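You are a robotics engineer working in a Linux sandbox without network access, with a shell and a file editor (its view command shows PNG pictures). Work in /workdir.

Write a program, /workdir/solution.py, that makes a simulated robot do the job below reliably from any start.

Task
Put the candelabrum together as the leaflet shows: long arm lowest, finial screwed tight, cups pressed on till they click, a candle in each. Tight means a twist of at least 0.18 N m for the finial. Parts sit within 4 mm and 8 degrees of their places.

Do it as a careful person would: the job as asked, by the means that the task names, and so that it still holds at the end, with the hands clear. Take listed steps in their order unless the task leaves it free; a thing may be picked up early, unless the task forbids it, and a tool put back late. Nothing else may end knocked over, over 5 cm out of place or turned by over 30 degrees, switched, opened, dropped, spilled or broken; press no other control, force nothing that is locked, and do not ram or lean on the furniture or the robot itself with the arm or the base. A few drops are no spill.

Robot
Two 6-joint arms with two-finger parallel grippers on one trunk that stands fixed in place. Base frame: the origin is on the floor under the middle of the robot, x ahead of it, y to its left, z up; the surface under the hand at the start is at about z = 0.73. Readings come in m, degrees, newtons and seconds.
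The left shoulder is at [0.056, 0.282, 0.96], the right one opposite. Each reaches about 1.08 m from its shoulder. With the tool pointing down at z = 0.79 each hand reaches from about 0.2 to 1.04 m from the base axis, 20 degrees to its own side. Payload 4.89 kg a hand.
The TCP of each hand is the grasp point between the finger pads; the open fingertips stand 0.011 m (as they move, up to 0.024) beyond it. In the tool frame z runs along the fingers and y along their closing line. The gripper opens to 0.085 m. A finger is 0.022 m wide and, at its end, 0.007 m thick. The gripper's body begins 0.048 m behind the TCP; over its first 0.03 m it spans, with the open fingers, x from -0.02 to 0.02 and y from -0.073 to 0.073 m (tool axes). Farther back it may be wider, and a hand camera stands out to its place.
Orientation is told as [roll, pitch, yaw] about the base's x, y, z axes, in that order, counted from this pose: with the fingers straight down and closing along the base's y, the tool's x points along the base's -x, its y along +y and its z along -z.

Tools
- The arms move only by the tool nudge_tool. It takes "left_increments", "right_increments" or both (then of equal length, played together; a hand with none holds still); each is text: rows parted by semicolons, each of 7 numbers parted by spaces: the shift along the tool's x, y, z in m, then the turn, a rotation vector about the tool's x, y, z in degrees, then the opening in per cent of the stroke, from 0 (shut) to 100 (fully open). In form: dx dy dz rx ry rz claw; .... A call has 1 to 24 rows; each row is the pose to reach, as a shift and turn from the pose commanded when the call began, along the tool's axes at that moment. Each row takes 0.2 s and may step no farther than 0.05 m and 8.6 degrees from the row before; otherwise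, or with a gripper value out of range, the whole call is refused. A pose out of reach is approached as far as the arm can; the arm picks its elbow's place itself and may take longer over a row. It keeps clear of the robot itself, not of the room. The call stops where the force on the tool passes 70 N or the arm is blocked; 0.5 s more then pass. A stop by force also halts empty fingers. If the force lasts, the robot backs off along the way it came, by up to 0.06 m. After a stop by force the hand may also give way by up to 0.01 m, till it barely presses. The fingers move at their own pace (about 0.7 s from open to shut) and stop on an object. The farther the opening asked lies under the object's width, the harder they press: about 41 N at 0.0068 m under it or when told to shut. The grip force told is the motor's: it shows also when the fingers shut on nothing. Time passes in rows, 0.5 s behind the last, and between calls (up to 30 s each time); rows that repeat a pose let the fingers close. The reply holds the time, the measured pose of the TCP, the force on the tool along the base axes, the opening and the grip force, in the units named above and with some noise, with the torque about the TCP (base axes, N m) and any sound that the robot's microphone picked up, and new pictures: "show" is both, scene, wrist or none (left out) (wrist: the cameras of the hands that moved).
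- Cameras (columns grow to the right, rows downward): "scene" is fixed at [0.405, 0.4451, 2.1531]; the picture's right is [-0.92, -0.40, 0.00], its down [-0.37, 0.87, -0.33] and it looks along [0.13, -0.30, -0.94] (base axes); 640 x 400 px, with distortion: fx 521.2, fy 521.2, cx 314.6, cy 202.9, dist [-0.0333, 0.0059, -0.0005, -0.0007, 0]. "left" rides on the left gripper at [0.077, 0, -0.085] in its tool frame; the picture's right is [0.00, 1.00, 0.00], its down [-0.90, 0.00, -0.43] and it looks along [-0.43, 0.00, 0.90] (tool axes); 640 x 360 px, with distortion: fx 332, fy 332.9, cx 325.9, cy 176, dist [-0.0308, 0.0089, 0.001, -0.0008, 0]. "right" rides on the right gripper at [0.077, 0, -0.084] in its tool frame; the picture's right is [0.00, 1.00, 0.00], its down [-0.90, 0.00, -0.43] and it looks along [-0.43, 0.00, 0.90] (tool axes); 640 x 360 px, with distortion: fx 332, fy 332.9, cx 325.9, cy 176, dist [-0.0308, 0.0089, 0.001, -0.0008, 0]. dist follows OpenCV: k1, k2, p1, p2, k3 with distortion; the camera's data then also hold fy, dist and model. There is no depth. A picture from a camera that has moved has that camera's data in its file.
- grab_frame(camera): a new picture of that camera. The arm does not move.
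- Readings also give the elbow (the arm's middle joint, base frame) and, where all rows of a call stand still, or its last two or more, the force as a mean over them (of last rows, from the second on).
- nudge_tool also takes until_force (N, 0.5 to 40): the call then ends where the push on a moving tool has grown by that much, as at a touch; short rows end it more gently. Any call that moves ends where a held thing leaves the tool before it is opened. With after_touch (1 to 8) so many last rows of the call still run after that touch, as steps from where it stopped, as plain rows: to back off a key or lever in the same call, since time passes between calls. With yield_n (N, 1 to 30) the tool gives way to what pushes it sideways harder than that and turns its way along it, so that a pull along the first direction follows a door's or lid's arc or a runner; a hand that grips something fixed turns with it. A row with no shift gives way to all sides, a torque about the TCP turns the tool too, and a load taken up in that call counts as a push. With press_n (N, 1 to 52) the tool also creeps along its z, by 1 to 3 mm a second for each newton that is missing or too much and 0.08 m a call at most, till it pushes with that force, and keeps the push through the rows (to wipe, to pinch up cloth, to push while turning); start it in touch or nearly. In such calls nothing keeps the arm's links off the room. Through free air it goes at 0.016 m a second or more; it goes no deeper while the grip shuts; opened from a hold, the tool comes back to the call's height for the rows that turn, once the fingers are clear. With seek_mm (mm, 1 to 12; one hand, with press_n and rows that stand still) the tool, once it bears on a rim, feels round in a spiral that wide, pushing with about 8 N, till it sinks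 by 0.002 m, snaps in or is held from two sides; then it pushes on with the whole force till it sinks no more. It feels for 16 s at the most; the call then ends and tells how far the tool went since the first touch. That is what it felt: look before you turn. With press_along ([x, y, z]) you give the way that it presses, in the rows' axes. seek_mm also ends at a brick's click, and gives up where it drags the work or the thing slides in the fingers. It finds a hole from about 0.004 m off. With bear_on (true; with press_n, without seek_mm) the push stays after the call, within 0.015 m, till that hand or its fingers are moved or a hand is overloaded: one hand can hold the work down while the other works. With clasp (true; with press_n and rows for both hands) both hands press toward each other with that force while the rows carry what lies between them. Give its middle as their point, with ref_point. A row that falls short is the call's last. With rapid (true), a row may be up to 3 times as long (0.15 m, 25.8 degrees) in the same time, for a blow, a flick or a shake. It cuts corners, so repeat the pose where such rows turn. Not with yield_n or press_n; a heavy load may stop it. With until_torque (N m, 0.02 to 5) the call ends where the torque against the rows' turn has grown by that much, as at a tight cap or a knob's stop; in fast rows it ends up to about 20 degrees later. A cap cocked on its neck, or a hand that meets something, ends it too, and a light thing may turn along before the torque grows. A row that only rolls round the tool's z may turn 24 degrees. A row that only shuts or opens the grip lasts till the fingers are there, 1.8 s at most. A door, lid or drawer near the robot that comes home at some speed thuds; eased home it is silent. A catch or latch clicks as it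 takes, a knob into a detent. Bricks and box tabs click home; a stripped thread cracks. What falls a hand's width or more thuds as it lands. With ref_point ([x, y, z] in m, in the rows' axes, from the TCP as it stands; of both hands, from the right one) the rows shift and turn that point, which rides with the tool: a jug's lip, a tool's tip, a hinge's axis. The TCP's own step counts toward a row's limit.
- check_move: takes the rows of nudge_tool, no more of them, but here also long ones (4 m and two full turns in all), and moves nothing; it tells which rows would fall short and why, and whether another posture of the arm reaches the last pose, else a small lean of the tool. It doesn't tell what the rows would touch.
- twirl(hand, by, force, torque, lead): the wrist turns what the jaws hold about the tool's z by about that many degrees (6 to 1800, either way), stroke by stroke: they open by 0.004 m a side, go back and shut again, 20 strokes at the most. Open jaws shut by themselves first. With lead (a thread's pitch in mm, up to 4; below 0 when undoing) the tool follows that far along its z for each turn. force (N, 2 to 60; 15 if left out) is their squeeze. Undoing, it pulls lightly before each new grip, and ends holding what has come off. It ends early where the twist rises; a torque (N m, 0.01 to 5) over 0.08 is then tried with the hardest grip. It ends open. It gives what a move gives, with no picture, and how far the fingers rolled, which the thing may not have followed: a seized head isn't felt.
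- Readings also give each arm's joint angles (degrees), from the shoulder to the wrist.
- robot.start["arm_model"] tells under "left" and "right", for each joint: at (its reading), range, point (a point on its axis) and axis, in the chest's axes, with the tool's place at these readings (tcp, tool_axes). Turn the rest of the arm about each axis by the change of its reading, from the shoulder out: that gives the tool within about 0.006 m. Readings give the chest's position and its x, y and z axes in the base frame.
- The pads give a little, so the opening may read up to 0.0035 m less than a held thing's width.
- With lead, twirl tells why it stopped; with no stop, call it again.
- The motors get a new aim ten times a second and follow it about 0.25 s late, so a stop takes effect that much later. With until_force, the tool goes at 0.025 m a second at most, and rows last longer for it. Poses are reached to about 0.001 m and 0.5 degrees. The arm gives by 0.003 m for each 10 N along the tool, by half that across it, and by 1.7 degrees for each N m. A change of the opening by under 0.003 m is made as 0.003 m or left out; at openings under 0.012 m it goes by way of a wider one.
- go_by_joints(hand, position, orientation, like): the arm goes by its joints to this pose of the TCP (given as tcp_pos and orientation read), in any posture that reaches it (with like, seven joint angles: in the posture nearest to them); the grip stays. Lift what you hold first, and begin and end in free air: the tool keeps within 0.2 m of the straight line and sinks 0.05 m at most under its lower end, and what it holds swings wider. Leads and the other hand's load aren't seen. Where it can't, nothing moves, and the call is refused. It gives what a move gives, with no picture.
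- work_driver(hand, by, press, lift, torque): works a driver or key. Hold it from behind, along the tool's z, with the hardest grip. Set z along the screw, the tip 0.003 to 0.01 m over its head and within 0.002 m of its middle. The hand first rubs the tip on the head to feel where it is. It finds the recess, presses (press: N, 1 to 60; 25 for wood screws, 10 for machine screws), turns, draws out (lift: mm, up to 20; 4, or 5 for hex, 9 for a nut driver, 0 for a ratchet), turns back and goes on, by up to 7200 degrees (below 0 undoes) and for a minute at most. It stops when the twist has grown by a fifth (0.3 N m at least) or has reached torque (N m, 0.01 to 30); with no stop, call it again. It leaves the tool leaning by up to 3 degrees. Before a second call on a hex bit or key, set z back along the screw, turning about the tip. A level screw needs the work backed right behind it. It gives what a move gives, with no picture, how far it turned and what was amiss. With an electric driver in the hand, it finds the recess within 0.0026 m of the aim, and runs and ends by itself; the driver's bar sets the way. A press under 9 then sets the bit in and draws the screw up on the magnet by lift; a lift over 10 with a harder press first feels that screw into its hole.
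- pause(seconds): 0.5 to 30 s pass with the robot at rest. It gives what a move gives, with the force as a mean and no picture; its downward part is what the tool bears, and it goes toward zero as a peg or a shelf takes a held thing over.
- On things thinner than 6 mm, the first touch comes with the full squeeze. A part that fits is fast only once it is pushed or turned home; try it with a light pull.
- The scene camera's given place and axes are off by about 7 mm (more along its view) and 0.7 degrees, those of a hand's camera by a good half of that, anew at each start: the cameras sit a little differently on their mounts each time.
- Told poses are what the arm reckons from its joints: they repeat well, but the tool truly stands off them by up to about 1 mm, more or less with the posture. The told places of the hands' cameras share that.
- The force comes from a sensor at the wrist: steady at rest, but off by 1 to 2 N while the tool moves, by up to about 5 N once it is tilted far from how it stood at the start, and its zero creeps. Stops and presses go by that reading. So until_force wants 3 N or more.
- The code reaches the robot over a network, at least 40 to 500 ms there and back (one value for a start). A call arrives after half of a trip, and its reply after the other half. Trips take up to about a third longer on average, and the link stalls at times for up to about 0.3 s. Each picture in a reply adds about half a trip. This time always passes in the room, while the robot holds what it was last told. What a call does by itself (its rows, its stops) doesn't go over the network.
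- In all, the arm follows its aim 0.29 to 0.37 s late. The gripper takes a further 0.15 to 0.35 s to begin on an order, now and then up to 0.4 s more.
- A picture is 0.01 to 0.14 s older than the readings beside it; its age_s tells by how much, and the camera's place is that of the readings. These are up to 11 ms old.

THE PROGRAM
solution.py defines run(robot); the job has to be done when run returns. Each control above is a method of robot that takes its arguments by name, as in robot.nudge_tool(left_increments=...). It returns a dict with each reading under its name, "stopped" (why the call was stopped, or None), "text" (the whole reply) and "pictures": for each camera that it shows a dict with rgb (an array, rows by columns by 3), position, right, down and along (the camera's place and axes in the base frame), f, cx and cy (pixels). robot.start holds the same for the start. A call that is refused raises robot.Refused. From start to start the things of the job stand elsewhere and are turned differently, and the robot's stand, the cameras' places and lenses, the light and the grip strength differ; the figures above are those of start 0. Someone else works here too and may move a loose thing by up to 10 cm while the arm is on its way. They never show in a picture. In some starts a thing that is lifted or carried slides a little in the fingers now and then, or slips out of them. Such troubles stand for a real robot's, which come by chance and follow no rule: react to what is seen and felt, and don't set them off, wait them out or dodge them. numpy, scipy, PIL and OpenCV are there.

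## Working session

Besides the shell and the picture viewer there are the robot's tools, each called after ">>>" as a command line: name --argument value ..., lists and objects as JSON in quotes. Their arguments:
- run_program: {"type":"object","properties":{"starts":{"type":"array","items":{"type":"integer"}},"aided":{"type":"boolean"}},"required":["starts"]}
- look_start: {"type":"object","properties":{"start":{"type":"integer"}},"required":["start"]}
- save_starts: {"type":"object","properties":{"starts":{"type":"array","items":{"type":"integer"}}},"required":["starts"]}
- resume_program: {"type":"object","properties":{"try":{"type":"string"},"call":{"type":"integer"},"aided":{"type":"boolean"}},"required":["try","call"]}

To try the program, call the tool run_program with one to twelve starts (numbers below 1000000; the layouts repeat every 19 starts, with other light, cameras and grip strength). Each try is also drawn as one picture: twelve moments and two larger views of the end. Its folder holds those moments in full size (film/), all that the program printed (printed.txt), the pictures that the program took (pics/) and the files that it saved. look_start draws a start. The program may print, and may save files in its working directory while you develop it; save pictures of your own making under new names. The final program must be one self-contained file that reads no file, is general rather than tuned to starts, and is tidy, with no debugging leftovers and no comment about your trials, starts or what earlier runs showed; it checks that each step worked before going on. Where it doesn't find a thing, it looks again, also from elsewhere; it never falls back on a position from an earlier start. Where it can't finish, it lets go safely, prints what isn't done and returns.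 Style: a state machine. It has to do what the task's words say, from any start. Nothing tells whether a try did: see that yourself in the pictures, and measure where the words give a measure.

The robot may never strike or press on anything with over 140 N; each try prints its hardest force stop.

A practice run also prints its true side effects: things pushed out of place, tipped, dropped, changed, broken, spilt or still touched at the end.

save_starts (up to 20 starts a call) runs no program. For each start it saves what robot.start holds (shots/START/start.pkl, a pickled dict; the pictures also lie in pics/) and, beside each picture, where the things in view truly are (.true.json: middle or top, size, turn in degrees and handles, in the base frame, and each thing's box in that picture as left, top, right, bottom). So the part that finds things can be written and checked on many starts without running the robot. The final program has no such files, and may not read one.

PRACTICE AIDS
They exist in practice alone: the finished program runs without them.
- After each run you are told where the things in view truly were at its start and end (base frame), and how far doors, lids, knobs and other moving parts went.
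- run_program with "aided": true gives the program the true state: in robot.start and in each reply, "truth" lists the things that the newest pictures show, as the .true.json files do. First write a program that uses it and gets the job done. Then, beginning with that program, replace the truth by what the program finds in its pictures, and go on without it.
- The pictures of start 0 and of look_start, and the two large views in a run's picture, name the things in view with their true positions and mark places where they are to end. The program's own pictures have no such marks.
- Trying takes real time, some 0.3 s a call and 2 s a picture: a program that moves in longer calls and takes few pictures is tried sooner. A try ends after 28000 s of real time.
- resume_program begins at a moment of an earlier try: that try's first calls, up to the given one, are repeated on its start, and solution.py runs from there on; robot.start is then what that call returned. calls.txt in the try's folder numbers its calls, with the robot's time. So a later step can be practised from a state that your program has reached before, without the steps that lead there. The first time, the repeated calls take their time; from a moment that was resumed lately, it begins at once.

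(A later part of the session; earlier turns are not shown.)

```bash
cd /workdir && cat dev/p6_plan.py
```

```text
# ---------------------------------------------------------------- the room and the plans

HOVER, SLACK, RELEASE_SLACK, RIM_OPENING, PINCH_CLEARANCE = 0.07, 0.016, 0.012, 0.0185, 0.001
LEANS = (0, 12, -12, 24, -24, 36, -36)
LOWEST_LEAN, HIGHEST_LEAN = -38, 58

Choice = collections.namedtuple("Choice", "cost tool")
Hold = collections.namedtuple("Hold", "cost tools width askew")
Spot = collections.namedtuple("Spot", "point heading")
Transfer = collections.namedtuple("Transfer", "cost hand thing pick opening slanting goal")
cost_of = operator.attrgetter("cost")


def hovering(tool, slanting=False, share=1.0):
    """The pose from which the fingers come to this one: over it, or back along the tool's own axis."""
    return tool.shifted(share * HOVER * (-tool.z if slanting else EZ))


class Seat:
    """The place of a part on another one. Entry is how far over this place the part meets its guide."""

    def __init__(self, kind, carrier=None, offset=(0, 0, 0), entry=0, yaw=0):
        self.kind, self.carrier, self.entry = kind, carrier, entry * MM
        self.offset = Pose(turn(EZ, yaw), offset)
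        self.part = None
        self.fast = kind not in (FINIAL, CUP)

    @property
    def pose(self):
        return self.carrier.part.pose @ self.offset

    @property
    def play(self):
        """How far over its place the part rests till it is screwed or pressed home."""
        return {FINIAL: 7.4 * MM, CUP: 1.4 * MM}.get(self.kind, 0)

    def bears(self, other):
        return other is self or (other.carrier is not None and self.bears(other.carrier))


class Candelabrum:
    """The foot and the seats on it, in stages as the leaflet orders them."""

    SPREAD = 0.14

    def __init__(self):
        self.foot = Seat(FOOT)
        self.arms = [Seat(LONG_ARM, self.foot, EZ * 70 * MM, 40), Seat(SHORT_ARM, self.foot, EZ * 84 * MM, 26, 90)]
        self.finial = Seat(FINIAL, self.foot, EZ * 98 * MM, 12)
        pegs = [(arm, flange) for arm in self.arms for flange in arm.kind.flanges]
        pans = [Seat(PAN, arm, flange, 12) for arm, flange in pegs]
        self.cups = [Seat(CUP, arm, flange + EZ * 2.1 * MM, 10) for arm, flange in pegs]
        candles = [Seat(CANDLE, cup, EZ * 16 * MM, 20) for cup in self.cups]
        self.stages = [self.arms[:1], self.arms[1:], [self.finial], pans, self.cups, candles]
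        self.seats = [seat for stage in self.stages for seat in stage]

    @property
    def parts(self):
        return [seat.part for seat in (self.foot, *self.seats) if seat.part]

    @property
    def missing(self):
        """How many parts of each kind are still to be put on."""
        return collections.Counter(seat.kind for seat in self.seats if not seat.part)

    def distance(self, points):
        """How far these points lie from the foot's axis."""
        return cdist([self.foot.part.pose.p[:2]], points[:, :2])[0]

    def overhangs(self, thing):
        return self.distance(thing.cloud).min() < self.SPREAD

    def parts_on(self, base):
        return [seat.part for seat in self.seats if seat.part and base.bears(seat)]

    def others(self, parts):
        return [part for part in self.parts if part not in parts]

    def mount(self, seat):
        seat.part = Thing(seat.kind, seat.pose.raised(0 if seat.fast else seat.play))

    def unmount(self, base):
        for seat in self.seats:
            if base.bears(seat):
                seat.part, seat.fast = None, seat.kind not in (FINIAL, CUP)

    def displace(self, move):
        for part in self.parts:
            part.pose = move @ part.pose

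    def follow(self, views, table, focus=None):
        """Fits what is built so far to the views, most closely round the focus. Returns how well it agrees."""
        self.displace(Pose(p=EZ * (table - self.foot.part.pose.p[2])))
        fit(self.parts, views, (5, 5, 0.5, 0, 0, 2 if self.arms[0].part else 0), (7, 4, 2.5, 1.5))
        for arm in self.arms:
            group = self.parts_on(arm)
            if group:
                fit(group, views, (0, 0, 0, 0, 0, 2), (4, 2, 1), self.others(group))
        fit(self.parts, views, (1, 1, 0.5, 0, 0, 0), (1.5, 1, 0.7), focus=focus)
        return agreement(self.parts, views)

    def shows(self, seat, views):
        """How well the views show a part on this seat, in its place and upright."""
        expected = seat.part.pose if seat.part else seat.pose.raised(seat.play)
        thing, around = Thing(seat.kind, expected), self.others([seat.part])
        best = clearest(views, thing, 4)
        fit([thing], best, (1, 1, 1, 2, 2, 2), (2.5, 1.5, 1), around)
        in_place = norm(thing.pose.p - expected.p) < 3 * MM and thing.tilt < 7
        return agreement([thing], best, around) if in_place else 0.0


class Room:
    """What is known of the table and of all that stands on it."""

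    CENTRE, HALF_SIZE = (0.7, 0.0), (0.45, 0.8)

    def __init__(self):
        self.table = 0.73
        self.candelabrum = Candelabrum()
        self.loose, self.props = [], []
        self.leaflet = self.clutter = np.zeros((0, 3))
        self.low = np.subtract(self.CENTRE, self.HALF_SIZE)
        self.maps = {name: np.zeros((2, 2), np.float32) for name in ("boards", "to edge", "bare", "covered")}

    def chart(self, top):
        """Maps the boards, and how far each place lies from the table's edge and from anything but bare table."""
        def patches(mask, grain, least, fill=cv2.convexHull):
            mask = cv2.morphologyEx(mask.astype(np.uint8), cv2.MORPH_OPEN, np.ones((grain, grain), np.uint8))
            outlines = cv2.findContours(mask, cv2.RETR_EXTERNAL, cv2.CHAIN_APPROX_SIMPLE)[0]
            filled = np.zeros_like(mask)
            for outline in outlines:
                if cv2.contourArea(outline) * top.CELL ** 2 > least:
                    cv2.fillConvexPoly(filled, fill(outline), 1)
            return filled

        def rectangle(outline):
            return np.round(cv2.boxPoints(cv2.minAreaRect(outline))).astype(np.int32)

        def depth(mask):
            return cv2.distanceTransform(mask.astype(np.uint8), cv2.DIST_L2, 5) * top.CELL

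        layer = round(self.table / top.LAYER)
        bare, felt = top.slice("table", layer) > 0.6, top.slice("felt", layer + 2) > 0.5
        boards = cv2.dilate(patches(felt, 3, 0.01, rectangle), np.ones((5, 5), np.uint8))
        self.maps = {"boards": boards.astype(np.float32), "to edge": depth(patches(bare | (boards > 0), 9, 0.2)),
                     "bare": depth(bare), "covered": depth(~bare & (boards == 0))}

    def note_clutter(self):
        """Takes what covers the table and is no part of the job as a low obstacle."""
        grid = lattice(np.arange(0.3, 1.0, 0.01), np.arange(-0.75, 0.75, 0.01), [self.table + 0.05])
        self.clutter = np.zeros((0, 3))
        unknown = cKDTree(self.obstacles()[:, :2]).query(grid[:, :2])[0] > 0.05
        covered = grid[unknown & (self.read("covered", grid) > 0.012) & (self.read("to edge", grid) > 0.05)]
        if len(covered):
            self.clutter = grid[cKDTree(covered).query(grid)[0] < 0.045]

    def read(self, name, points):
        return sample(self.maps[name], (np.atleast_2d(points)[:, :2] - self.low) / TopView.CELL)

    def floor(self, points):
        return self.table + BOARD_HEIGHT * self.read("boards", points)

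    def on_table(self, point):
        return self.read("to edge", point)[0] > 6 * MM

    def find_parts(self, top):
        """Finds the loose parts. Those that do not show on the table are looked for on top of other things."""
        work = self.candelabrum
        self.loose = detect(top, self.table, self.on_table, work.parts, work.missing)
        supports = cKDTree(np.vstack([thing.cloud for thing in (*work.parts, *self.loose, *self.props)]))
        for rise in (0.014, 0.028, 0.05, 0.085, 0.11):
            lacking = work.missing - collections.Counter(thing.kind for thing in self.loose)
            self.loose += detect(top, self.table, lambda point: supports.query(point)[0] < 0.05,
                                 [*work.parts, *self.loose], lacking, rise=rise)
        for thing in self.loose:
            self.ground(thing, clearest(top.views, thing, 4))

    def ground(self, thing, views):
        """Sets a round part exactly as it must rest on the table, a board or a stand, if the views bear that out."""
        kind, around = thing.kind, [other for other in self.loose if other is not thing]
        levels = [self.table, self.table + BOARD_HEIGHT] + [self.table + 0.018] * (kind is PAN)
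        levels = levels[:1] if self.floor(thing.middle)[0] < self.table + BOARD_HEIGHT / 2 else levels[1:]
        level = min(levels, key=lambda level: abs(thing.bottom - level))
        tilt = min((tilt for tilt, _ in kind.rests), key=lambda tilt: abs(thing.tilt - tilt))
        if kind.round and abs(thing.tilt - tilt) < 12 and abs(thing.bottom - level) < 7 * MM:
            resting = kind.resting(tilt, heading(thing.pose.z), flat(thing.middle) + EZ * level)
            fit([resting], views, (3, 3, 0, 0, 0, 4 * (tilt % 180 > 0)), (3, 2, 1, 0.7), around)
            if agreement([resting], views, around) > agreement([thing], views, around) - 0.1:
                thing.pose = resting.pose

    def obstacles(self, *without):
        things = (*self.candelabrum.parts, *self.loose, *self.props)
        return np.vstack([self.leaflet, self.clutter, *(thing.cloud for thing in things if thing not in without)])

    def step_aside(self):
        """The step over free table that takes the candelabrum away from the loose parts under it; or None."""
        work = self.candelabrum
        foot, body = work.foot.part, np.vstack([part.cloud for part in work.parts])
        others, middles = cKDTree(self.obstacles(*work.parts)), np.array([thing.middle for thing in self.loose])
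        least_gap = min(others.query(body)[0].min(), 0.015) - MM

        def merit(step):
            return min(work.distance(middles - step).min(), 0.19) - 0.2 * norm((foot.pose.p + step)[:2] - self.CENTRE)

        def free(step):
            return (self.floor(foot.cloud + step).max() < self.table + MM
                    and self.read("to edge", foot.cloud + step).min() > 0.03
                    and all(others.query(body + share * step)[0].min() > least_gap for share in (0.2, 0.5, 0.75, 1)))

        steps = [by * toward(angle) for by in (0.04, 0.07, 0.1) for angle in range(0, 360, 15)]
        steps = [step for step in steps if merit(step) > merit(np.zeros(3)) + 0.01]
        return next(filter(free, sorted(steps, key=merit, reverse=True)), None)


class Planner:
    """Chooses grips, places and routes that the arms reach and that keep clear of the room."""

    JOINT_RADIUS = 0.075

    def __init__(self, room, hands, without=None):
        self.room, self.hands = room, hands
        self.points = room.obstacles(without)
        self.picks = {}

    def avoid(self, tool):
        """Takes the other hand, at this pose, as one more obstacle."""
        self.points = np.vstack([self.points, tool(gripper_shape(round(FULL_OPENING / MM)).hull)])

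    def footprints(self):
        return cKDTree(self.points[:, :2])

    def vacancy(self, points):
        """How far each point lies within bare table that nothing stands on or is to stand over."""
        return np.min([self.room.read("bare", points), self.room.read("to edge", points) - 0.04,
                       self.footprints.query(points[:, :2])[0] - 0.01,
                       self.room.candelabrum.distance(points) - Candelabrum.SPREAD], axis=0)

    def spots(self, thing):
        """Roomy places on the bare table to set a part down; first those near it and far from the edge."""
        grid = lattice(np.arange(0.44, 0.86, 0.02), np.arange(-0.66, 0.67, 0.02), [self.room.table])
        vacancy = self.vacancy(grid)
        cost = (cdist([thing.middle], grid)[0] - 6 * np.minimum(vacancy, max(0.08, thing.kind.radius))
                - 2 * np.minimum(self.room.read("to edge", grid), 0.22))
        chosen = []
        for k in np.argsort(cost):
            if vacancy[k] > 0.04 and all(norm(grid[k] - other) > 0.07 for other in chosen):
                chosen.append(grid[k])
        return chosen

    def headroom(self, hand, tool, opening, load=None):
        """How far the hand and its load stay over the table and the boards, with more to spare farther back."""
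        hull = gripper_shape(round(opening / MM)).hull
        points = [tool(hull) + np.outer(0.05 * np.minimum(hull[:, 2], 0), EZ),
                  hand.joints(tool) - self.JOINT_RADIUS * EZ]
        points = np.vstack(points + ([tool(load.cloud)] if load else []))
        return float((points[:, 2] - self.room.floor(points)).min())

    def gap(self, hand, tool, opening, load=None):
        """How far the hand and its load stay from the things, up to 25 mm."""
        gripper, local = gripper_shape(round(opening / MM)), tool.inverse()(self.points)
        near = ((local > gripper.low - 0.025) & (local < gripper.high + 0.025)).all(1)
        gap = gripper.distance(local[near]).min(initial=0.025)
        gap = min(gap, cdist(hand.joints(tool), self.points).min(initial=1) - self.JOINT_RADIUS)
        if load:
            near = cdist([load.middle], local)[0] < load.kind.radius + 0.025
            gap = load.kind.distance(load.pose.inverse()(local[near])).min(initial=gap)
        return float(gap)

    def crowding(self, hand, tool, opening, width, slanting=False, margin=1.3 * MM):
        """How tight it is for the fingers to come to this pose and shut."""
        if min(self.headroom(hand, tool, opening), self.headroom(hand, tool, width)) < margin - 0.8 * MM:
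            return math.inf
        way = [hovering(tool, slanting, share) for share in (0, 0.35, 0.7, 1)]
        cost = 0.0
        for pose in way + [way[-1].raised(rise) for rise in (0.03, 0.06, 0.1) if slanting]:
            gap = self.gap(hand, pose, opening)
            if gap < margin:
                return math.inf
            cost += max(14 * MM - gap, 0) / (3 * MM)
        return cost

    def best(self, hand, tools, opening, width, slanting=False, limit=math.inf):
        """The least awkward and least crowded of these poses, if any costs less than the limit."""
        best = Choice(limit, None)
        strains = [Choice(hand.strain(hovering(tool, slanting)), tool) for tool in tools]
        for strain, tool in sorted(strains, key=cost_of):
            if strain < best.cost and hand.reaches(tool):
                best = min(best, Choice(strain + self.crowding(hand, tool, opening, width, slanting), tool), key=cost_of)
        return best if best.tool else None

    @staticmethod
    def ways_to_hold(thing, leans):
        """Groups of tool poses that hold a part alike, cheapest first.

        A low part may also be pinched with the very edge of the fingertips just over what it lies on."""
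        kind, pose = thing.kind, thing.pose
        if not kind.round:
            down, closings = -pose.z, [(0, [pose.y, -pose.y])]
        elif abs(thing.tilt - 90) > 65:
            down = -pose.z * np.sign(pose.z[2])
            closings = [(0, [unit(cross(down, toward(angle))) for angle in range(0, 360, 15)])]
        else:
            down = -EZ
            closings = [(skew, [toward(heading(pose.z) + side + skew)]) for side in (-90, 90) for skew in (0, 20, -20)]
        floor = (thing.cloud @ down).max()
        full_width = kind.holds[kind.holds[:, 2] == kind.width]
        centres = [pose([0, 0, height]) for height in dict.fromkeys(full_width[:, 0])]
        pinches = [centre + down * (floor - centre @ down - PINCH_CLEARANCE) for centre in centres
                   if kind.round and floor - centre @ down < 0.012]
        ways = []
        for lean, (skew, group) in itertools.product(leans, closings):
            axes = [np.column_stack([cross(y, down), y, down]) @ turn(EY, lean) for y in group]
            holds = [(pose([0, 0, height]), EZ * (fingertip(width) - depth), width)
                     for height, depth, width in (full_width if thing.upright or abs(lean) > 40 else kind.holds)]
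            holds += [(point, fingertip_edge(kind.width, lean), kind.width) for point in pinches]
            for rank, (on_part, on_tool, width) in enumerate(holds):
                cost = abs(lean) / 10 + 1.5 * rank + abs(skew) / 2 + 10 * (width < kind.width)
                ways.append(Hold(cost, [Pose(R, on_part - R @ on_tool) for R in axes], width, skew != 0))
        return sorted(ways, key=cost_of)

    @staticmethod
    def hampers(load):
        """Whether a part that is held so touches the gripper's body or blinds its camera."""
        behind = load.cloud[load.cloud[:, 2] < -0.04]
        return len(behind) > 0 and (gripper_shape(round(load.kind.width / MM)).distance(behind).min() < 3 * MM
                                    or cdist([CAMERA_IN_TOOL.p], behind).min() < 0.03)

    def pick(self, hand, thing, hold):
        """The best way for a hand to come to this hold on a part, as a transfer with no goal yet; or None."""
        _, tools, width, askew = hold
        manners = [(0, SLACK + 4 * MM, False)] if askew else [(0, SLACK, False), (2, SLACK / 2, False)]
        if not thing.upright and tools[0].z[2] > -0.95:
            manners.append((6, manners[0][1], True))
        best = Transfer(math.inf, *[None] * 6)
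        for extra, slack, slanting in manners:
            choice = self.best(hand, tools, width + slack, width, slanting, best.cost - extra)
            if choice:
                best = Transfer(choice.cost + extra, hand, thing, choice.tool, width + slack, slanting, None)
        return best if best.hand else None

    def on_rim(self, hand, cup):
        """The best tool pose that has the lowest edge of the fingertips across the middle of a cup's rim; or None."""
        rim = cup.pose(EZ * CUP.hull[:, 2].max())
        for lean in LEANS[:5]:
            edge = fingertip_edge(RIM_OPENING, lean)
            tools = [Pose(R, rim - R @ edge) for R in (tool_axes(yaw, lean) for yaw in range(0, 360, 15))]
            choice = self.best(hand, tools, RIM_OPENING, RIM_OPENING)
            if choice:
                return Choice(choice.cost + abs(lean) / 2, choice.tool)
        return None

    def place(self, hand, load, goal, limit=math.inf):
        """The best tool pose that has a held part on a seat or a spot."""
        kind, cost = load.kind, 0.0
        if isinstance(goal, Seat):
            tools = [goal.pose.raised(goal.play) @ Pose(turn(EZ, spin)) @ load.pose.inverse()
                     for spin in range(0, 360, 15 if kind.round else 180)]
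        else:
            ideal = math.degrees(math.atan2(load.pose.z[0], -load.pose.z[2]))
            if goal.heading is None:
                yaws, spare = range(0, 360, 15), kind.rights
            else:
                yaws, spare = [goal.heading + 180 * (ideal > 0)], 25
                ideal -= math.copysign(90, ideal)
            lean = min(max(ideal, LOWEST_LEAN), HIGHEST_LEAN)
            if abs(lean - ideal) > spare:
                return None
            cost = abs(lean) / 10 + abs(lean - ideal) / 2
            resting = Thing(kind, Pose(tool_axes(0, lean)) @ load.pose)
            fingers = gripper_shape(round(kind.width / MM)).hull @ tool_axes(0, lean)[2]
            height = np.clip(1.5 * MM - fingers.min(), -resting.bottom, 4 * MM - resting.bottom)
            tool = Pose(tool_axes(0, lean), EZ * height - flat(resting.middle))
            tools = [Pose(turn(EZ, yaw), goal.point) @ tool for yaw in yaws]
            if kind.radius > 0.04:
                tools = [tool for tool in tools if self.vacancy(tool(load.cloud[::10])).min() > 5 * MM]
        choice = self.best(hand, tools, kind.width + RELEASE_SLACK, kind.width, limit=limit - cost)
        return choice and Choice(choice.cost + cost, choice.tool)

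    def transfer(self, thing, goal=None, leans=None):
        """The best way to take a part straight to a seat or a spot, or just to get hold of it; or None."""
        best = Transfer(math.inf, *[None] * 6)
        ways = self.ways_to_hold(thing, leans or (LEANS if thing.upright else (*LEANS, 48, HIGHEST_LEAN)))
        for (number, hold), hand in itertools.product(enumerate(ways), self.hands):
            if hold.cost >= best.cost:
                break
            key = thing, number, hand
            if not self.picks.get(key, True) or not any(map(hand.reaches, hold.tools)):
                continue
            load = thing.held_by(hold.tools[0])
            place = self.place(hand, load, goal, best.cost - hold.cost) if goal else Choice(0, None)
            if place and key not in self.picks:
                self.picks[key] = None if self.hampers(load) else self.pick(hand, thing, hold)
            pick = place and self.picks[key]
            if pick:
                best = min(best, pick._replace(cost=hold.cost + pick.cost + place.cost, goal=goal), key=cost_of)
        return best if best.hand else None

    def staging(self, thing, seat):
        """A transfer that brings a part nearer to its seat: it is stood up, put within reach or laid ready."""
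        kind, options, further = thing.kind, [], []
        for point in self.spots(thing) if self.transfer(thing) else ():
            onward = seat and self.transfer(Thing(kind, Pose(p=point)), seat)
            further.append((onward.cost if onward else 12, point))
            stand = (onward or not thing.upright) and self.transfer(thing, Spot(point, None))
            if stand:
                options.append(stand._replace(cost=stand.cost + further[-1][0]))
            if len(options) > 3:
                break
        if not thing.upright and kind.can_lie and min(map(cost_of, options), default=math.inf) > 18:
            for cost, point in further:
                lays = self.layings(thing, point)
                options += [lay._replace(cost=lay.cost + cost + 4) for lay in lays]
                if lays and sum(option.goal.heading is not None for option in options) > 2:
                    break
        return min(options, key=cost_of, default=None)

    def layings(self, thing, point):
        """The best transfer, if any, that lays a part at a point so that it can be stood up there."""
        ready = []
        for angle in range(0, 360, 30):
            stand = self.transfer(thing.kind.resting(90, angle, point), Spot(point, None))
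            if stand:
                ready.append((stand.cost, angle))
        for cost, angle in sorted(ready):
            lay = self.transfer(thing, Spot(point, angle))
            if lay:
                return [lay._replace(cost=lay.cost + cost)]
        return []

    def route(self, hand, goal):
        """Waypoints that take a hand to the goal, as low as is safe and clear of everything; or None."""
        start, held = hand.aim, (hand.width, hand.load)
        least_gap = min(0.02, *(self.gap(hand, pose, *held) for pose in (start, goal))) - 3 * MM
        least_headroom = min(0.02, *(self.headroom(hand, pose, *held) for pose in (start, goal))) - 3 * MM

        def over(pose, height):
            pose = pose.raised(height - pose.p[2])
            for _ in range(15):
                pose = pose if hand.reaches(pose) else pose.shifted(0.01 * unit(flat(hand.base - pose.p)))
            return pose

        def nearer(pose, by):
            return pose.shifted(-EX * np.clip(pose.p[0] - 0.42, 0, by))

        def clear(*waypoints):
            poses = (pose for a, b in zip(waypoints, waypoints[1:]) for pose in hand.line(a, b, 0.02))
            return all((hand.reaches(pose) or norm(pose.p - start.p) < 0.03)
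                       and self.headroom(hand, pose, *held) > least_headroom
                       and self.gap(hand, pose, *held) > least_gap for pose in poses)

        def beside(end, distances):
            """A pose level with this one from which the way up is free."""
            poses = [end.shifted(by * toward(angle)) for by in distances for angle in range(0, 360 if by else 1, 30)]
            return next((pose for pose in poses if clear(end, pose, over(pose, height + 0.15))), end)

        if norm(flat(goal.p - start.p)) < 0.07 and norm(start.step_to(goal)[3:]) < 0.6 and clear(start, goal):
            return [goal]
        height = max(pose.p[2] + max(0.12 - self.headroom(hand, pose, *held), 0) for pose in (start, goal))
        for sidesteps in ((), (0, 0.03, 0.06, 0.1)):
            way_out, way_in = beside(start, sidesteps), beside(goal, sidesteps)
            for rise, pull in sorted(itertools.product(np.arange(0, 0.25, 0.04), (0, 0.08, 0.16, 0.3)), key=sum):
                first, last = over(way_out, height + rise), over(way_in, height + rise)
                waypoints = [way_out, first, nearer(first, pull), nearer(last, pull), last, way_in, goal]
                if clear(start, *waypoints):
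                    return waypoints
        return None
```

```bash
cd /workdir && cat dev/p7_job.py
```

```text
# ---------------------------------------------------------------- the job

class State(enum.Enum):
    SURVEY = "look over the whole table"
    CHOOSE = "decide on the next step"
    APPROACH = "hover over a part and measure it"
    GRASP = "take it and lift it"
    CARRY = "bring it over its goal"
    INSERT = "lower it onto its seat"
    SET_DOWN = "lower it onto the table"
    SCREW = "screw the finial tight"
    PRESS = "press cups home"
    MOVE_ASIDE = "lift the candelabrum away from a part under it"
    INSPECT = "look the finished work over"
    RECOVER = "free the hands after a trouble"
    FINISH = "clear the hands and report"


class Job:
    """The state machine. Each state is a method that returns the next state or raises Trouble."""

    MOST_TROUBLES, MOST_REPEATS, MOST_TRANSFERS = 25, 3, 90
    THREAD_PITCH, TWIST_ASKED, TWIST_NEEDED, HARDEST_PRESS = 1.25, 0.29, 0.22, 52

    # Views round the foot: the tool's yaw, its lean toward the robot, where the foot is in the picture, how far off.
    ORBIT = ((0, 0, 0, -0.15, 0.21), (0, 0, 0.5, -0.15, 0.25), (0, 0, -0.5, -0.15, 0.25), (0, 25, 0, 0, 0.26),
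             (-80, 0, 0.35, -0.1, 0.23), (-80, 20, -0.35, -0.1, 0.24), (-150, 0, 0, -0.1, 0.22),
             (80, 0, -0.35, -0.1, 0.23), (80, 20, 0.35, -0.1, 0.24), (150, 0, 0, -0.1, 0.22))
    ROUND_TRIP = ((0, 15, 0, -0.05, 0.34), (-70, 10, 0, 0, 0.33), (70, 10, 0, 0, 0.33))

    def __init__(self, robot):
        self.link = Link(robot)
        self.hands = [Hand(self.link, side) for side in ("left", "right")]
        self.room = Room()
        self.work = self.room.candelabrum
        self.transfer = self.attempt = None
        self.surveys = self.transfers = 0
        self.troubles = []
        self.up_to_date = False

    def run(self):
        state = State.SURVEY
        while state is not State.FINISH:
            try:
                state = getattr(self, state.name.lower())()
            except Exception as trouble:
                print(f"Trouble in the step '{state.value}': {trouble}.")
                self.troubles.append((state, str(trouble), len(self.work.parts)))
                hopeless = (len(self.troubles) > self.MOST_TROUBLES
                            or self.troubles.count(self.troubles[-1]) > self.MOST_REPEATS)
                state = State.FINISH if hopeless else State.RECOVER
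        self.finish()

    # ---- moving and looking

    def planner(self, without=None):
        return Planner(self.room, self.hands, without)

    def travel(self, hand, goal, planner=None):
        """Takes a hand to a pose by a clear route. Returns False, unmoved, where there is none."""
        route = hand.reaches(goal) and (planner or self.planner()).route(hand, goal)
        for pose in route or ():
            if norm(hand.aim.step_to(pose)) > 1e-4:
                hand.move(pose)
        return bool(route)

    def bring(self, hand, goal, planner=None):
        self.attempt = hand, goal
        if not self.travel(hand, goal, planner):
            raise Trouble(f"there is no clear way for the {hand.side} hand")

    def make_way_for(self, hand):
        for other in self.hands:
            if other is not hand and norm(other.aim.p - other.home.p) > 0.02:
                self.bring(other, other.home)

    def views_from(self, hand, poses):
        self.make_way_for(hand)
        hand.open_to(FULL_OPENING)
        return [hand.look() for pose in poses if self.travel(hand, pose)]

    def overview(self, hand):
        """Pictures of this hand's half of the table; from other places in each survey."""
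        dx, dy, yaw = ((0, 0, 0), (-0.04, 0.06, -25), (0.02, -0.08, 20))[self.surveys % 3]
        return self.views_from(hand, [Pose(tool_axes(hand.sign * yaw), [x + dx, hand.sign * (y + dy), 1.04])
                                      for row, y in enumerate((0.5, 0.28, 0.06))
                                      for x in (0.44, 0.61, 0.78)[::(-1) ** row]])

    def views_round(self, hand, centre, stations):
        bearing, poses = hand.bearing(centre), []
        for yaw, lean, u, v, distance in stations:
            R = turn(toward(bearing - 90), lean) @ tool_axes(bearing + yaw)
            camera = Pose(R) @ CAMERA_IN_TOOL
            poses.append(Pose(R, centre - distance * unit(camera.R @ [u, v, 1]) - camera.p))
        return self.views_from(hand, [pose for pose in poses if pose.p[2] > self.room.table + 0.155])

    def find_foot(self, views):
        foot = TopView(views, Room.CENTRE, Room.HALF_SIZE).foot(self.room.table)
        if not foot:
            raise Trouble("the foot is not in sight")
        fit([foot], clearest(views, foot, 5), (10, 10, 0, 0, 0, 0), (8, 4, 2))
        return foot

    def measure_bare_foot(self, guess):
        """Looks at the foot from all sides. This also tells how each camera sits on its mount."""
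        self.work.foot.part = guess
        places, headings = [], []
        for hand in self.hands:
            views = self.views_round(hand, guess.pose([0, 0, 0.05]), self.ORBIT)
            if len(views) < 4:
                raise Trouble("the foot cannot be seen from enough sides")
            foot = Thing(FOOT, guess.pose)
            fit([foot], views, (15, 15, 5, 0, 0, 0), (20, 14, 10, 7, 5, 3, 2), camera=hand.camera)
            hand.camera.calibrated = True
            for view in views:
                view.mask_fingers()
            foot.pose = Pose(turn(EZ, shank_heading(foot, views)), foot.pose.p)
            fit([foot], views, (2, 2, 2, 0, 0, 0), (1.5, 1, 1, 0.7), camera=hand.camera)
            if min(agreement([foot], [view]) for view in views) < 0.35:
                raise Trouble("the pictures of the foot do not agree")
            places.append(foot.pose.p)
            headings.append(heading(foot.pose.x))
        if norm(places[0] - places[1]) > 5 * MM:
            raise Trouble("the foot has moved")
        yaw = 90 + wrap(headings[0] + wrap(headings[1] - headings[0], 90) / 2 - 90, 90)
        self.work.foot.part = Thing(FOOT, Pose(turn(EZ, yaw), np.mean(places, axis=0)))
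        self.room.table = self.work.foot.part.pose.p[2]

    def find_work(self, guess, views):
        """Finds where the candelabrum, as far as it is built, now stands and how it is turned."""
        work, views = self.work, clearest(views, guess, 6)
        before = work.foot.part.pose
        moves = [Pose(turn(EZ, yaw) @ before.R, guess.pose.p) @ before.inverse() for yaw in range(-88, 90, 4)]
        scores = [agreement([Thing(part.kind, move @ part.pose) for part in work.parts[1:3]], views[:3])
                  for move in moves]
        work.displace(moves[int(np.argmax(scores))])
        if work.follow(views, self.room.table) < SEEN:
            raise Trouble("the candelabrum is not as it was built")

    def review_seats(self):
        """Looks the candelabrum over and notes which seats hold their parts. Returns whether all was as thought."""
        centre = self.work.foot.part.pose([0, 0, 0.13])
        views = [view for hand in self.hands for view in self.views_round(hand, centre, self.ROUND_TRIP)]
        if not views or self.work.follow(views, self.room.table) < SEEN:
            raise Trouble("the candelabrum is not where it stood")
        as_thought = True
        for seat in self.work.seats:
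            if seat.carrier.part:
                score = self.work.shows(seat, views)
                if seat.part and score < 0.3:
                    print(f"A {seat.kind.name} is not on its seat.")
                    self.work.unmount(seat)
                    as_thought = False
                elif not seat.part and score > 0.55:
                    self.work.mount(seat)
                    as_thought = False
        return as_thought

    def follow_work(self, views, focus):
        if self.work.follow(views, self.room.table, focus) < 0.35:
            raise Trouble("the candelabrum is not where it stood")

    # ---- states

    def survey(self):
        room = self.room
        views = [view for hand in self.hands[::-1] for view in self.overview(hand)]
        self.surveys += 1
        guess = self.find_foot(views)
        if self.work.arms[0].part:
            self.find_work(guess, views)
            self.review_seats()
        else:
            self.measure_bare_foot(guess)
        for view in views:
            view.mask_fingers()
        top = TopView(views, Room.CENTRE, Room.HALF_SIZE)
        room.chart(top)
        leaflet = leaflet_points(views, room.table)
        room.leaflet = room.leaflet if leaflet is None else leaflet
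        room.find_parts(top)
        room.props = room.props or [Thing(PROPS[thing.kind], thing.pose) for thing in room.loose
                                    if thing.kind in PROPS and thing.upright]
        room.note_clutter()
        self.up_to_date = True
        return State.CHOOSE

    def choose(self):
        if not self.up_to_date:
            return State.SURVEY
        for stage in self.work.stages:
            empty = [seat for seat in stage if not seat.part]
            if empty:
                self.transfers += 1
                if self.transfers > self.MOST_TRANSFERS:
                    return State.FINISH
                self.transfer = self.plan_clearing() or self.plan_for(max(empty, key=lambda seat: seat.pose.p[0]))
                return State.APPROACH if self.transfer else State.MOVE_ASIDE
            if not all(seat.fast for seat in stage):
                return State.SCREW if stage[0].kind is FINIAL else State.PRESS
        return State.INSPECT

    def plan_clearing(self):
        """Before the arms go on: a transfer that takes away a part which would lie under them, if there is one."""
        near = [thing for thing in self.room.loose if not self.work.arms[0].part
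                and thing.kind.can_lie and not thing.upright and self.work.overhangs(thing)]
        return next(filter(None, (self.planner(thing).staging(thing, None) for thing in near)), None)

    def plan_for(self, seat):
        """The next transfer toward filling a seat; a part that hems in the wanted one is moved first.

        Returns None where the candelabrum itself is in the way."""
        def access(thing):
            transfer = self.planner(thing).transfer(thing)
            return transfer.cost if transfer else math.inf

        things = [thing for thing in self.room.loose if thing.kind is seat.kind]
        if not things:
            raise Trouble(f"no {seat.kind.name} is in sight")
        direct = [self.planner(thing).transfer(thing, seat) for thing in things if thing.upright]
        if any(direct):
            return min(filter(None, direct), key=cost_of)
        for cost, thing in sorted(((access(thing), thing) for thing in things), key=operator.itemgetter(0)):
            in_the_way = [other for other in self.room.loose if not other.upright and other is not thing
                          and norm(other.middle - thing.middle) < 0.08 and cost > 6 and access(other) < cost]
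            for mover in (*in_the_way, thing):
                transfer = self.planner(mover).staging(mover, seat if mover is thing else None)
                if transfer:
                    return transfer
        if self.work.finial.fast and any(map(self.work.overhangs, things)):
            return None
        raise Trouble(f"no {seat.kind.name} can be got at")

    def approach(self):
        room, (_, hand, thing, pick, opening, slanting, _) = self.room, self.transfer
        self.make_way_for(hand)
        hover, before = hovering(pick, slanting), thing.pose
        if hand.opening != opening:
            hand.open_to(opening)
        asides = [hover.shifted(side * 0.05 * hover.y + rise * EZ) for rise in (0.045, 0) for side in (1, -1)]
        planner = self.planner()
        asides = [pose for pose in asides if hand.reaches(pose) and planner.gap(hand, pose, opening) > 0.02]
        views = [hand.look() for pose in asides[:1] if self.travel(hand, pose)]
        self.bring(hand, hover)
        views.append(hand.look())
        centre = thing.middle
        room.loose.remove(thing)
        known = [*self.work.parts, *room.loose]
        found = detect(TopView(views, centre, (0.1 + thing.kind.radius,) * 2), room.table,
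                       lambda point: norm(flat(point - centre)) < 0.04, known, self.work.missing, [thing])
        found = [other for other in found if agreement([other], views[-1:], known) > 0.4]
        if not found:
            raise Trouble(f"the {thing.kind.name} is not where it was")
        seen = min(found, key=lambda other: norm(other.middle - centre))
        room.loose.append(seen)
        room.ground(seen, views)
        if seen.kind.round:
            seen.pose = Pose(shortest_turn(before.z, seen.pose.z) @ before.R, seen.pose.p)
        pick = seen.pose @ before.inverse() @ pick
        step = hover.step_to(hovering(pick, slanting))
        if (seen.kind is not thing.kind or norm(step[:3]) > 0.012 or norm(step[3:]) > 0.15
                or self.planner(seen).crowding(hand, pick, opening, seen.kind.width, slanting, 0.2 * MM) == math.inf):
            return State.CHOOSE
        self.transfer = self.transfer._replace(thing=seen, pick=pick)
        return State.GRASP

    def close_on(self, hand, tool, kind, slanting=False):
        """Brings the open fingers down round a part and shuts them."""
        hand.settle(hovering(tool, slanting, 0.85))
        if hand.go(tool, 0.005, until_force=6):
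            if norm(hand.pose.p - tool.p) > 3.5 * MM:
                raise Trouble(f"the fingers met something on their way down to the {kind.name}")
            tool = hand.pose.raised(MM)
        hand.settle(tool)
        hand.open_to(kind.squeeze)
        if not hand.grips(kind):
            raise Trouble(f"the fingers shut to {hand.width / MM:.0f} mm, which is not the {kind.name}'s width")

    def let_go(self, hand, slack=RELEASE_SLACK):
        hand.load = None
        hand.go(hand.pose, 0.01)
        hand.open_to(hand.width + slack)
        hand.move(hand.aim.raised(HOVER), 0.012)

    def grasp(self):
        _, hand, thing, pick, _, slanting, _ = self.transfer
        self.close_on(hand, pick, thing.kind, slanting)
        self.room.loose.remove(thing)
        hand.take(thing)
        hand.look()
        hand.move(pick.raised(0.008 if slanting else 0.025), 0.005, until_force=20)
        planner, hover = self.planner(), hovering(pick, slanting)
        if all(planner.gap(hand, pose, hand.width, hand.load) > 0 for pose in hand.line(hand.aim, hover, 0.015)):
            hand.move(hover, 0.015)
        return State.CARRY

    def carry(self):
        hand, goal = self.transfer.hand, self.transfer.goal
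        hand.look()
        place = self.planner().place(hand, hand.load, goal)
        if not place:
            raise Trouble(f"the {hand.load.kind.name} cannot be put there as it now lies in the fingers")
        self.bring(hand, place.tool.raised(HOVER))
        return State.INSERT if isinstance(goal, Seat) else State.SET_DOWN

    def insert(self):
        hand, seat = self.transfer.hand, self.transfer.goal
        depth = seat.entry - seat.play

        def aligned(views, nudge):
            self.follow_work(views, seat.pose([0, 0, seat.entry]))
            goal = seat.pose.raised(seat.play)
            spin = heading(goal.R.T @ hand.aim.R @ hand.load.pose.x)
            spin = spin if seat.kind.round else 180 * round(spin / 180) + nudge
            tool = goal @ Pose(turn(EZ, spin)) @ hand.load.pose.inverse()
            return tool.turned(turn(tool.y, nudge), goal.p)

        def height():
            return hand.carried.pose.p[2] - seat.pose.p[2] - seat.play

        for nudge in (0, 3, -3):
            views = [hand.look(self.work.parts)]
            tool = aligned(views, nudge)
            if norm(hand.aim.step_to(tool)[3:]) > 0.2:
                return State.CARRY
            hand.settle(tool.raised(depth + 0.012))
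            views.append(hand.look(self.work.parts))
            tool = aligned(views, nudge)
            hand.settle(tool.raised(depth + 0.005))
            hand.go(tool.raised(-0.005), 0.002, until_force=4)
            allowed = min(0.42 * depth, 0.005)
            if height() > allowed:
                hand.go(tool.raised(-0.005), 0.002, until_force=9)
            while height() > allowed and hand.feel_in():
                pass
            if abs(height()) < allowed:
                self.work.mount(seat)
                self.let_go(hand)
                self.check_seated(hand, seat)
                return State.CHOOSE
            hand.move(hand.aim.raised(depth + 0.01), 0.005)
            hand.move(tool.raised(HOVER))
        raise Trouble(f"the {seat.kind.name} does not go onto its seat")

    def set_down(self):
        hand, spot = self.transfer.hand, self.transfer.goal
        view = hand.look()
        probes = view.project(spot.point + lattice(*[np.linspace(-0.03, 0.03, 9)] * 2, [0]))
        if (view.likeness("table", probes)[view.shows(probes)] < 0.3).sum() > 10:
            raise Trouble("the place to set the part down is not free")
        place = self.planner().place(hand, hand.load, spot)
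        if not place or norm(hand.aim.step_to(place.tool)[3:]) > 0.3:
            return State.CARRY
        hand.settle(place.tool.raised(0.015))
        hand.go(place.tool.raised(-0.008), 0.002, until_force=4)
        thing = hand.carried
        if thing.bottom > self.room.table + 0.007:
            hand.move(place.tool.raised(HOVER), 0.01)
            raise Trouble(f"the {thing.kind.name} met something above the table")
        if spot.heading is None:
            thing.pose = Pose(turn(EZ, heading(thing.pose.x)), flat(thing.pose.p) + EZ * self.room.table)
        self.room.loose.append(thing)
        self.let_go(hand)
        return State.CHOOSE

    def check_seated(self, hand, seat):
        views = [hand.look()]
        self.follow_work(views, seat.pose.p)
        if self.work.shows(seat, views) < 0.3:
            raise Trouble(f"the {seat.kind.name} does not show on its seat")

    def hover_over(self, hand, seat, tool, opening, planner=None):
        """Brings a hand over this pose at a seated part. Returns the pose as the picture from there corrects it."""
        on_part = seat.part.pose.inverse() @ tool
        hand.open_to(opening)
        self.bring(hand, tool.raised(HOVER), planner)
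        self.check_seated(hand, seat)
        return seat.part.pose @ on_part

    def take_hold(self, seat, leans=LEANS):
        """Grips a seated part. Returns the hand, its pose and the force on it before the grip."""
        grip = self.planner(seat.part).transfer(seat.part, leans=leans)
        if not grip:
            raise Trouble(f"the {seat.kind.name} is out of reach on its seat")
        hand = grip.hand
        self.make_way_for(hand)
        tool = self.hover_over(hand, seat, grip.pick, grip.opening)
        unloaded = hand.rest()
        self.close_on(hand, tool, seat.kind)
        return hand, tool, unloaded

    def screw(self):
        seat = self.work.finial
        hand, tool, _ = self.take_hold(seat, leans=(0,))
        for _ in range(7):
            reply = self.link.call("twirl", hand=hand.side, by=720, lead=self.THREAD_PITCH, torque=self.TWIST_ASKED / 2)
            hand.aim, hand.opening = hand.pose, hand.width
            sunk = min(reply["fingers rolled"] / 360 * self.THREAD_PITCH * MM, seat.part.pose.p[2] - seat.pose.p[2])
            seat.part.pose, tool = seat.part.pose.raised(-sunk), tool.raised(-sunk)
            hand.settle(tool)
            if reply["stopped"] and hand.tighten(self.TWIST_ASKED) > self.TWIST_NEEDED:
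                break
        else:
            raise Trouble("the finial does not come tight")
        self.let_go(hand)
        seat.part.pose = seat.pose
        self.check_seated(hand, seat)
        seat.fast = True
        return State.CHOOSE

    def touch_rim(self, seat, hands, busy):
        """Sets the fingertips of one of the hands on a cup's rim, clear of the busy ones.

        Returns the hand and the force on it before the touch."""
        planners = self.planner(seat.part), self.planner()
        for planner, other in itertools.product(planners, busy):
            planner.avoid(other.pose)
        choices = {hand: choice for hand in hands if (choice := planners[0].on_rim(hand, seat.part))}
        if not choices:
            raise Trouble("the cup's rim is out of reach")
        hand = min(choices, key=lambda hand: choices[hand].cost)
        if not busy:
            self.make_way_for(hand)
        tool = self.hover_over(hand, seat, choices[hand].tool, RIM_OPENING, planners[1])
        hand.settle(tool.raised(0.008))
        unloaded = hand.rest()
        if not hand.go(tool.raised(-0.007), 0.002, until_force=3) or abs(hand.pose.p[2] - tool.p[2]) > 4.5 * MM:
            raise Trouble("the fingers do not meet the cup's rim")
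        return hand, unloaded

    def press(self):
        """The cups of the long arm lie outside the foot, so they are pressed together lest it tip."""
        seat = next(seat for seat in self.work.cups if not seat.fast)
        if seat.carrier.kind is LONG_ARM:
            seats = sorted(self.work.cups[:2], key=lambda seat: -seat.pose.p[1])
            candidates = [[hand] for hand in self.hands]
        else:
            seats, candidates = [seat], [self.hands]
        unloaded = {}
        for seat, hands in zip(seats, candidates):
            unloaded.update([self.touch_rim(seat, hands, unloaded)])
        pushes = {hand: hand.rest() - force for hand, force in unloaded.items()}
        rims = {hand: hand.pose.p for hand in pushes}
        clicks = sum(seat.fast for seat in seats)
        while clicks < len(seats) and min(push[2] for push in pushes.values()) < self.HARDEST_PRESS:
            hand = min(pushes, key=lambda hand: pushes[hand][2])
            clicks += hand.bear_down(pushes[hand])
            pushes[hand] = hand.reading("mean force") - unloaded[hand]
            if norm(hand.pose.p - rims[hand]) > 5 * MM or norm(hand.aim.p - rims[hand]) > 0.04:
                break
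        for share, hand in itertools.product((0.3, 0.4, 0.5, 1), pushes):
            hand.play([hand.aim.shifted(share * (hand.pose.p - hand.aim.p))])
        for hand in pushes:
            self.let_go(hand)
        for hand, other in itertools.combinations(pushes, 2):
            planner = self.planner()
            planner.avoid(other.pose)
            self.bring(hand, hand.home, planner)
        for seat in seats:
            seat.fast = seat.fast or clicks >= len(seats) or self.sits_fast(seat)
            if seat.fast:
                seat.part.pose = seat.pose
        if not all(seat.fast for seat in seats):
            raise Trouble("a cup did not click home")
        return State.CHOOSE

    def sits_fast(self, seat):
        hand, _, unloaded = self.take_hold(seat)
        fast = hand.resists_pull(unloaded)
        self.let_go(hand)
        return fast

    def move_aside(self):
        step = self.room.step_aside()
        if step is None:
            raise Trouble("there is no room for it")
        hand, tool, _ = self.take_hold(self.work.finial, leans=(0,))
        hand.move(tool.raised(0.017), 0.002)
        hand.go(tool.raised(0.017).shifted(step), 0.004, until_force=8)
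        step = flat(hand.pose.p - tool.p)
        hand.go(tool.shifted(step), 0.001)
        self.work.displace(Pose(p=step))
        self.let_go(hand)
        return State.SURVEY

    def inspect(self):
        if self.review_seats():
            return State.FINISH
        raise Trouble("the candelabrum is not complete")

    def recover(self):
        self.up_to_date = False
        if self.attempt:
            (hand, pose), self.attempt = self.attempt, None
            hand.misses.append(pose)
        for hand in self.hands:
            hand.aim = hand.aim if norm(hand.aim.p - hand.pose.p) < 0.05 else hand.pose
            if hand.load and not hand.grips(hand.load.kind):
                hand.load = None
            if not hand.load and hand.aim.p[2] < 1.03:
                hand.withdraw()
        for hand in self.hands:
            if hand.load:
                planner = self.planner()
                spots = [Spot(point, angle) for angle in (None, *range(0, 360, 90))
                         for point in np.roll(planner.spots(hand.carried)[:12], -len(self.troubles) % 4, axis=0)]
                spot = next((spot for spot in spots if planner.place(hand, hand.load, spot)), None)
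                if not spot:
                    raise Trouble(f"there is no place to put the {hand.load.kind.name} down")
                self.transfer = Transfer(0, hand, None, None, None, None, spot)
                return State.CARRY
        return State.SURVEY

    def finish(self):
        for hand in self.hands:
            try:
                if hand.load:
                    hand.go(hand.aim.raised(self.room.table - hand.carried.bottom), 0.004, until_force=4)
                    hand.load = None
                if hand.aim.p[2] < 1.03:
                    hand.withdraw()
                self.bring(hand, hand.home)
            except Trouble as trouble:
                print(f"The {hand.side} hand stays where it is: {trouble}.")
        undone = collections.Counter(f"{seat.kind.name} {'not made fast' if seat.part else 'not put on'}"
                                     for seat in self.work.seats if not (seat.part and seat.fast))
        if undone:
            print("Not done: " + "; ".join(f"{count} x {what}" for what, count in undone.items()) + ".")
        else:
            print("The candelabrum is together.")


def run(robot):
    Job(robot).run()
```

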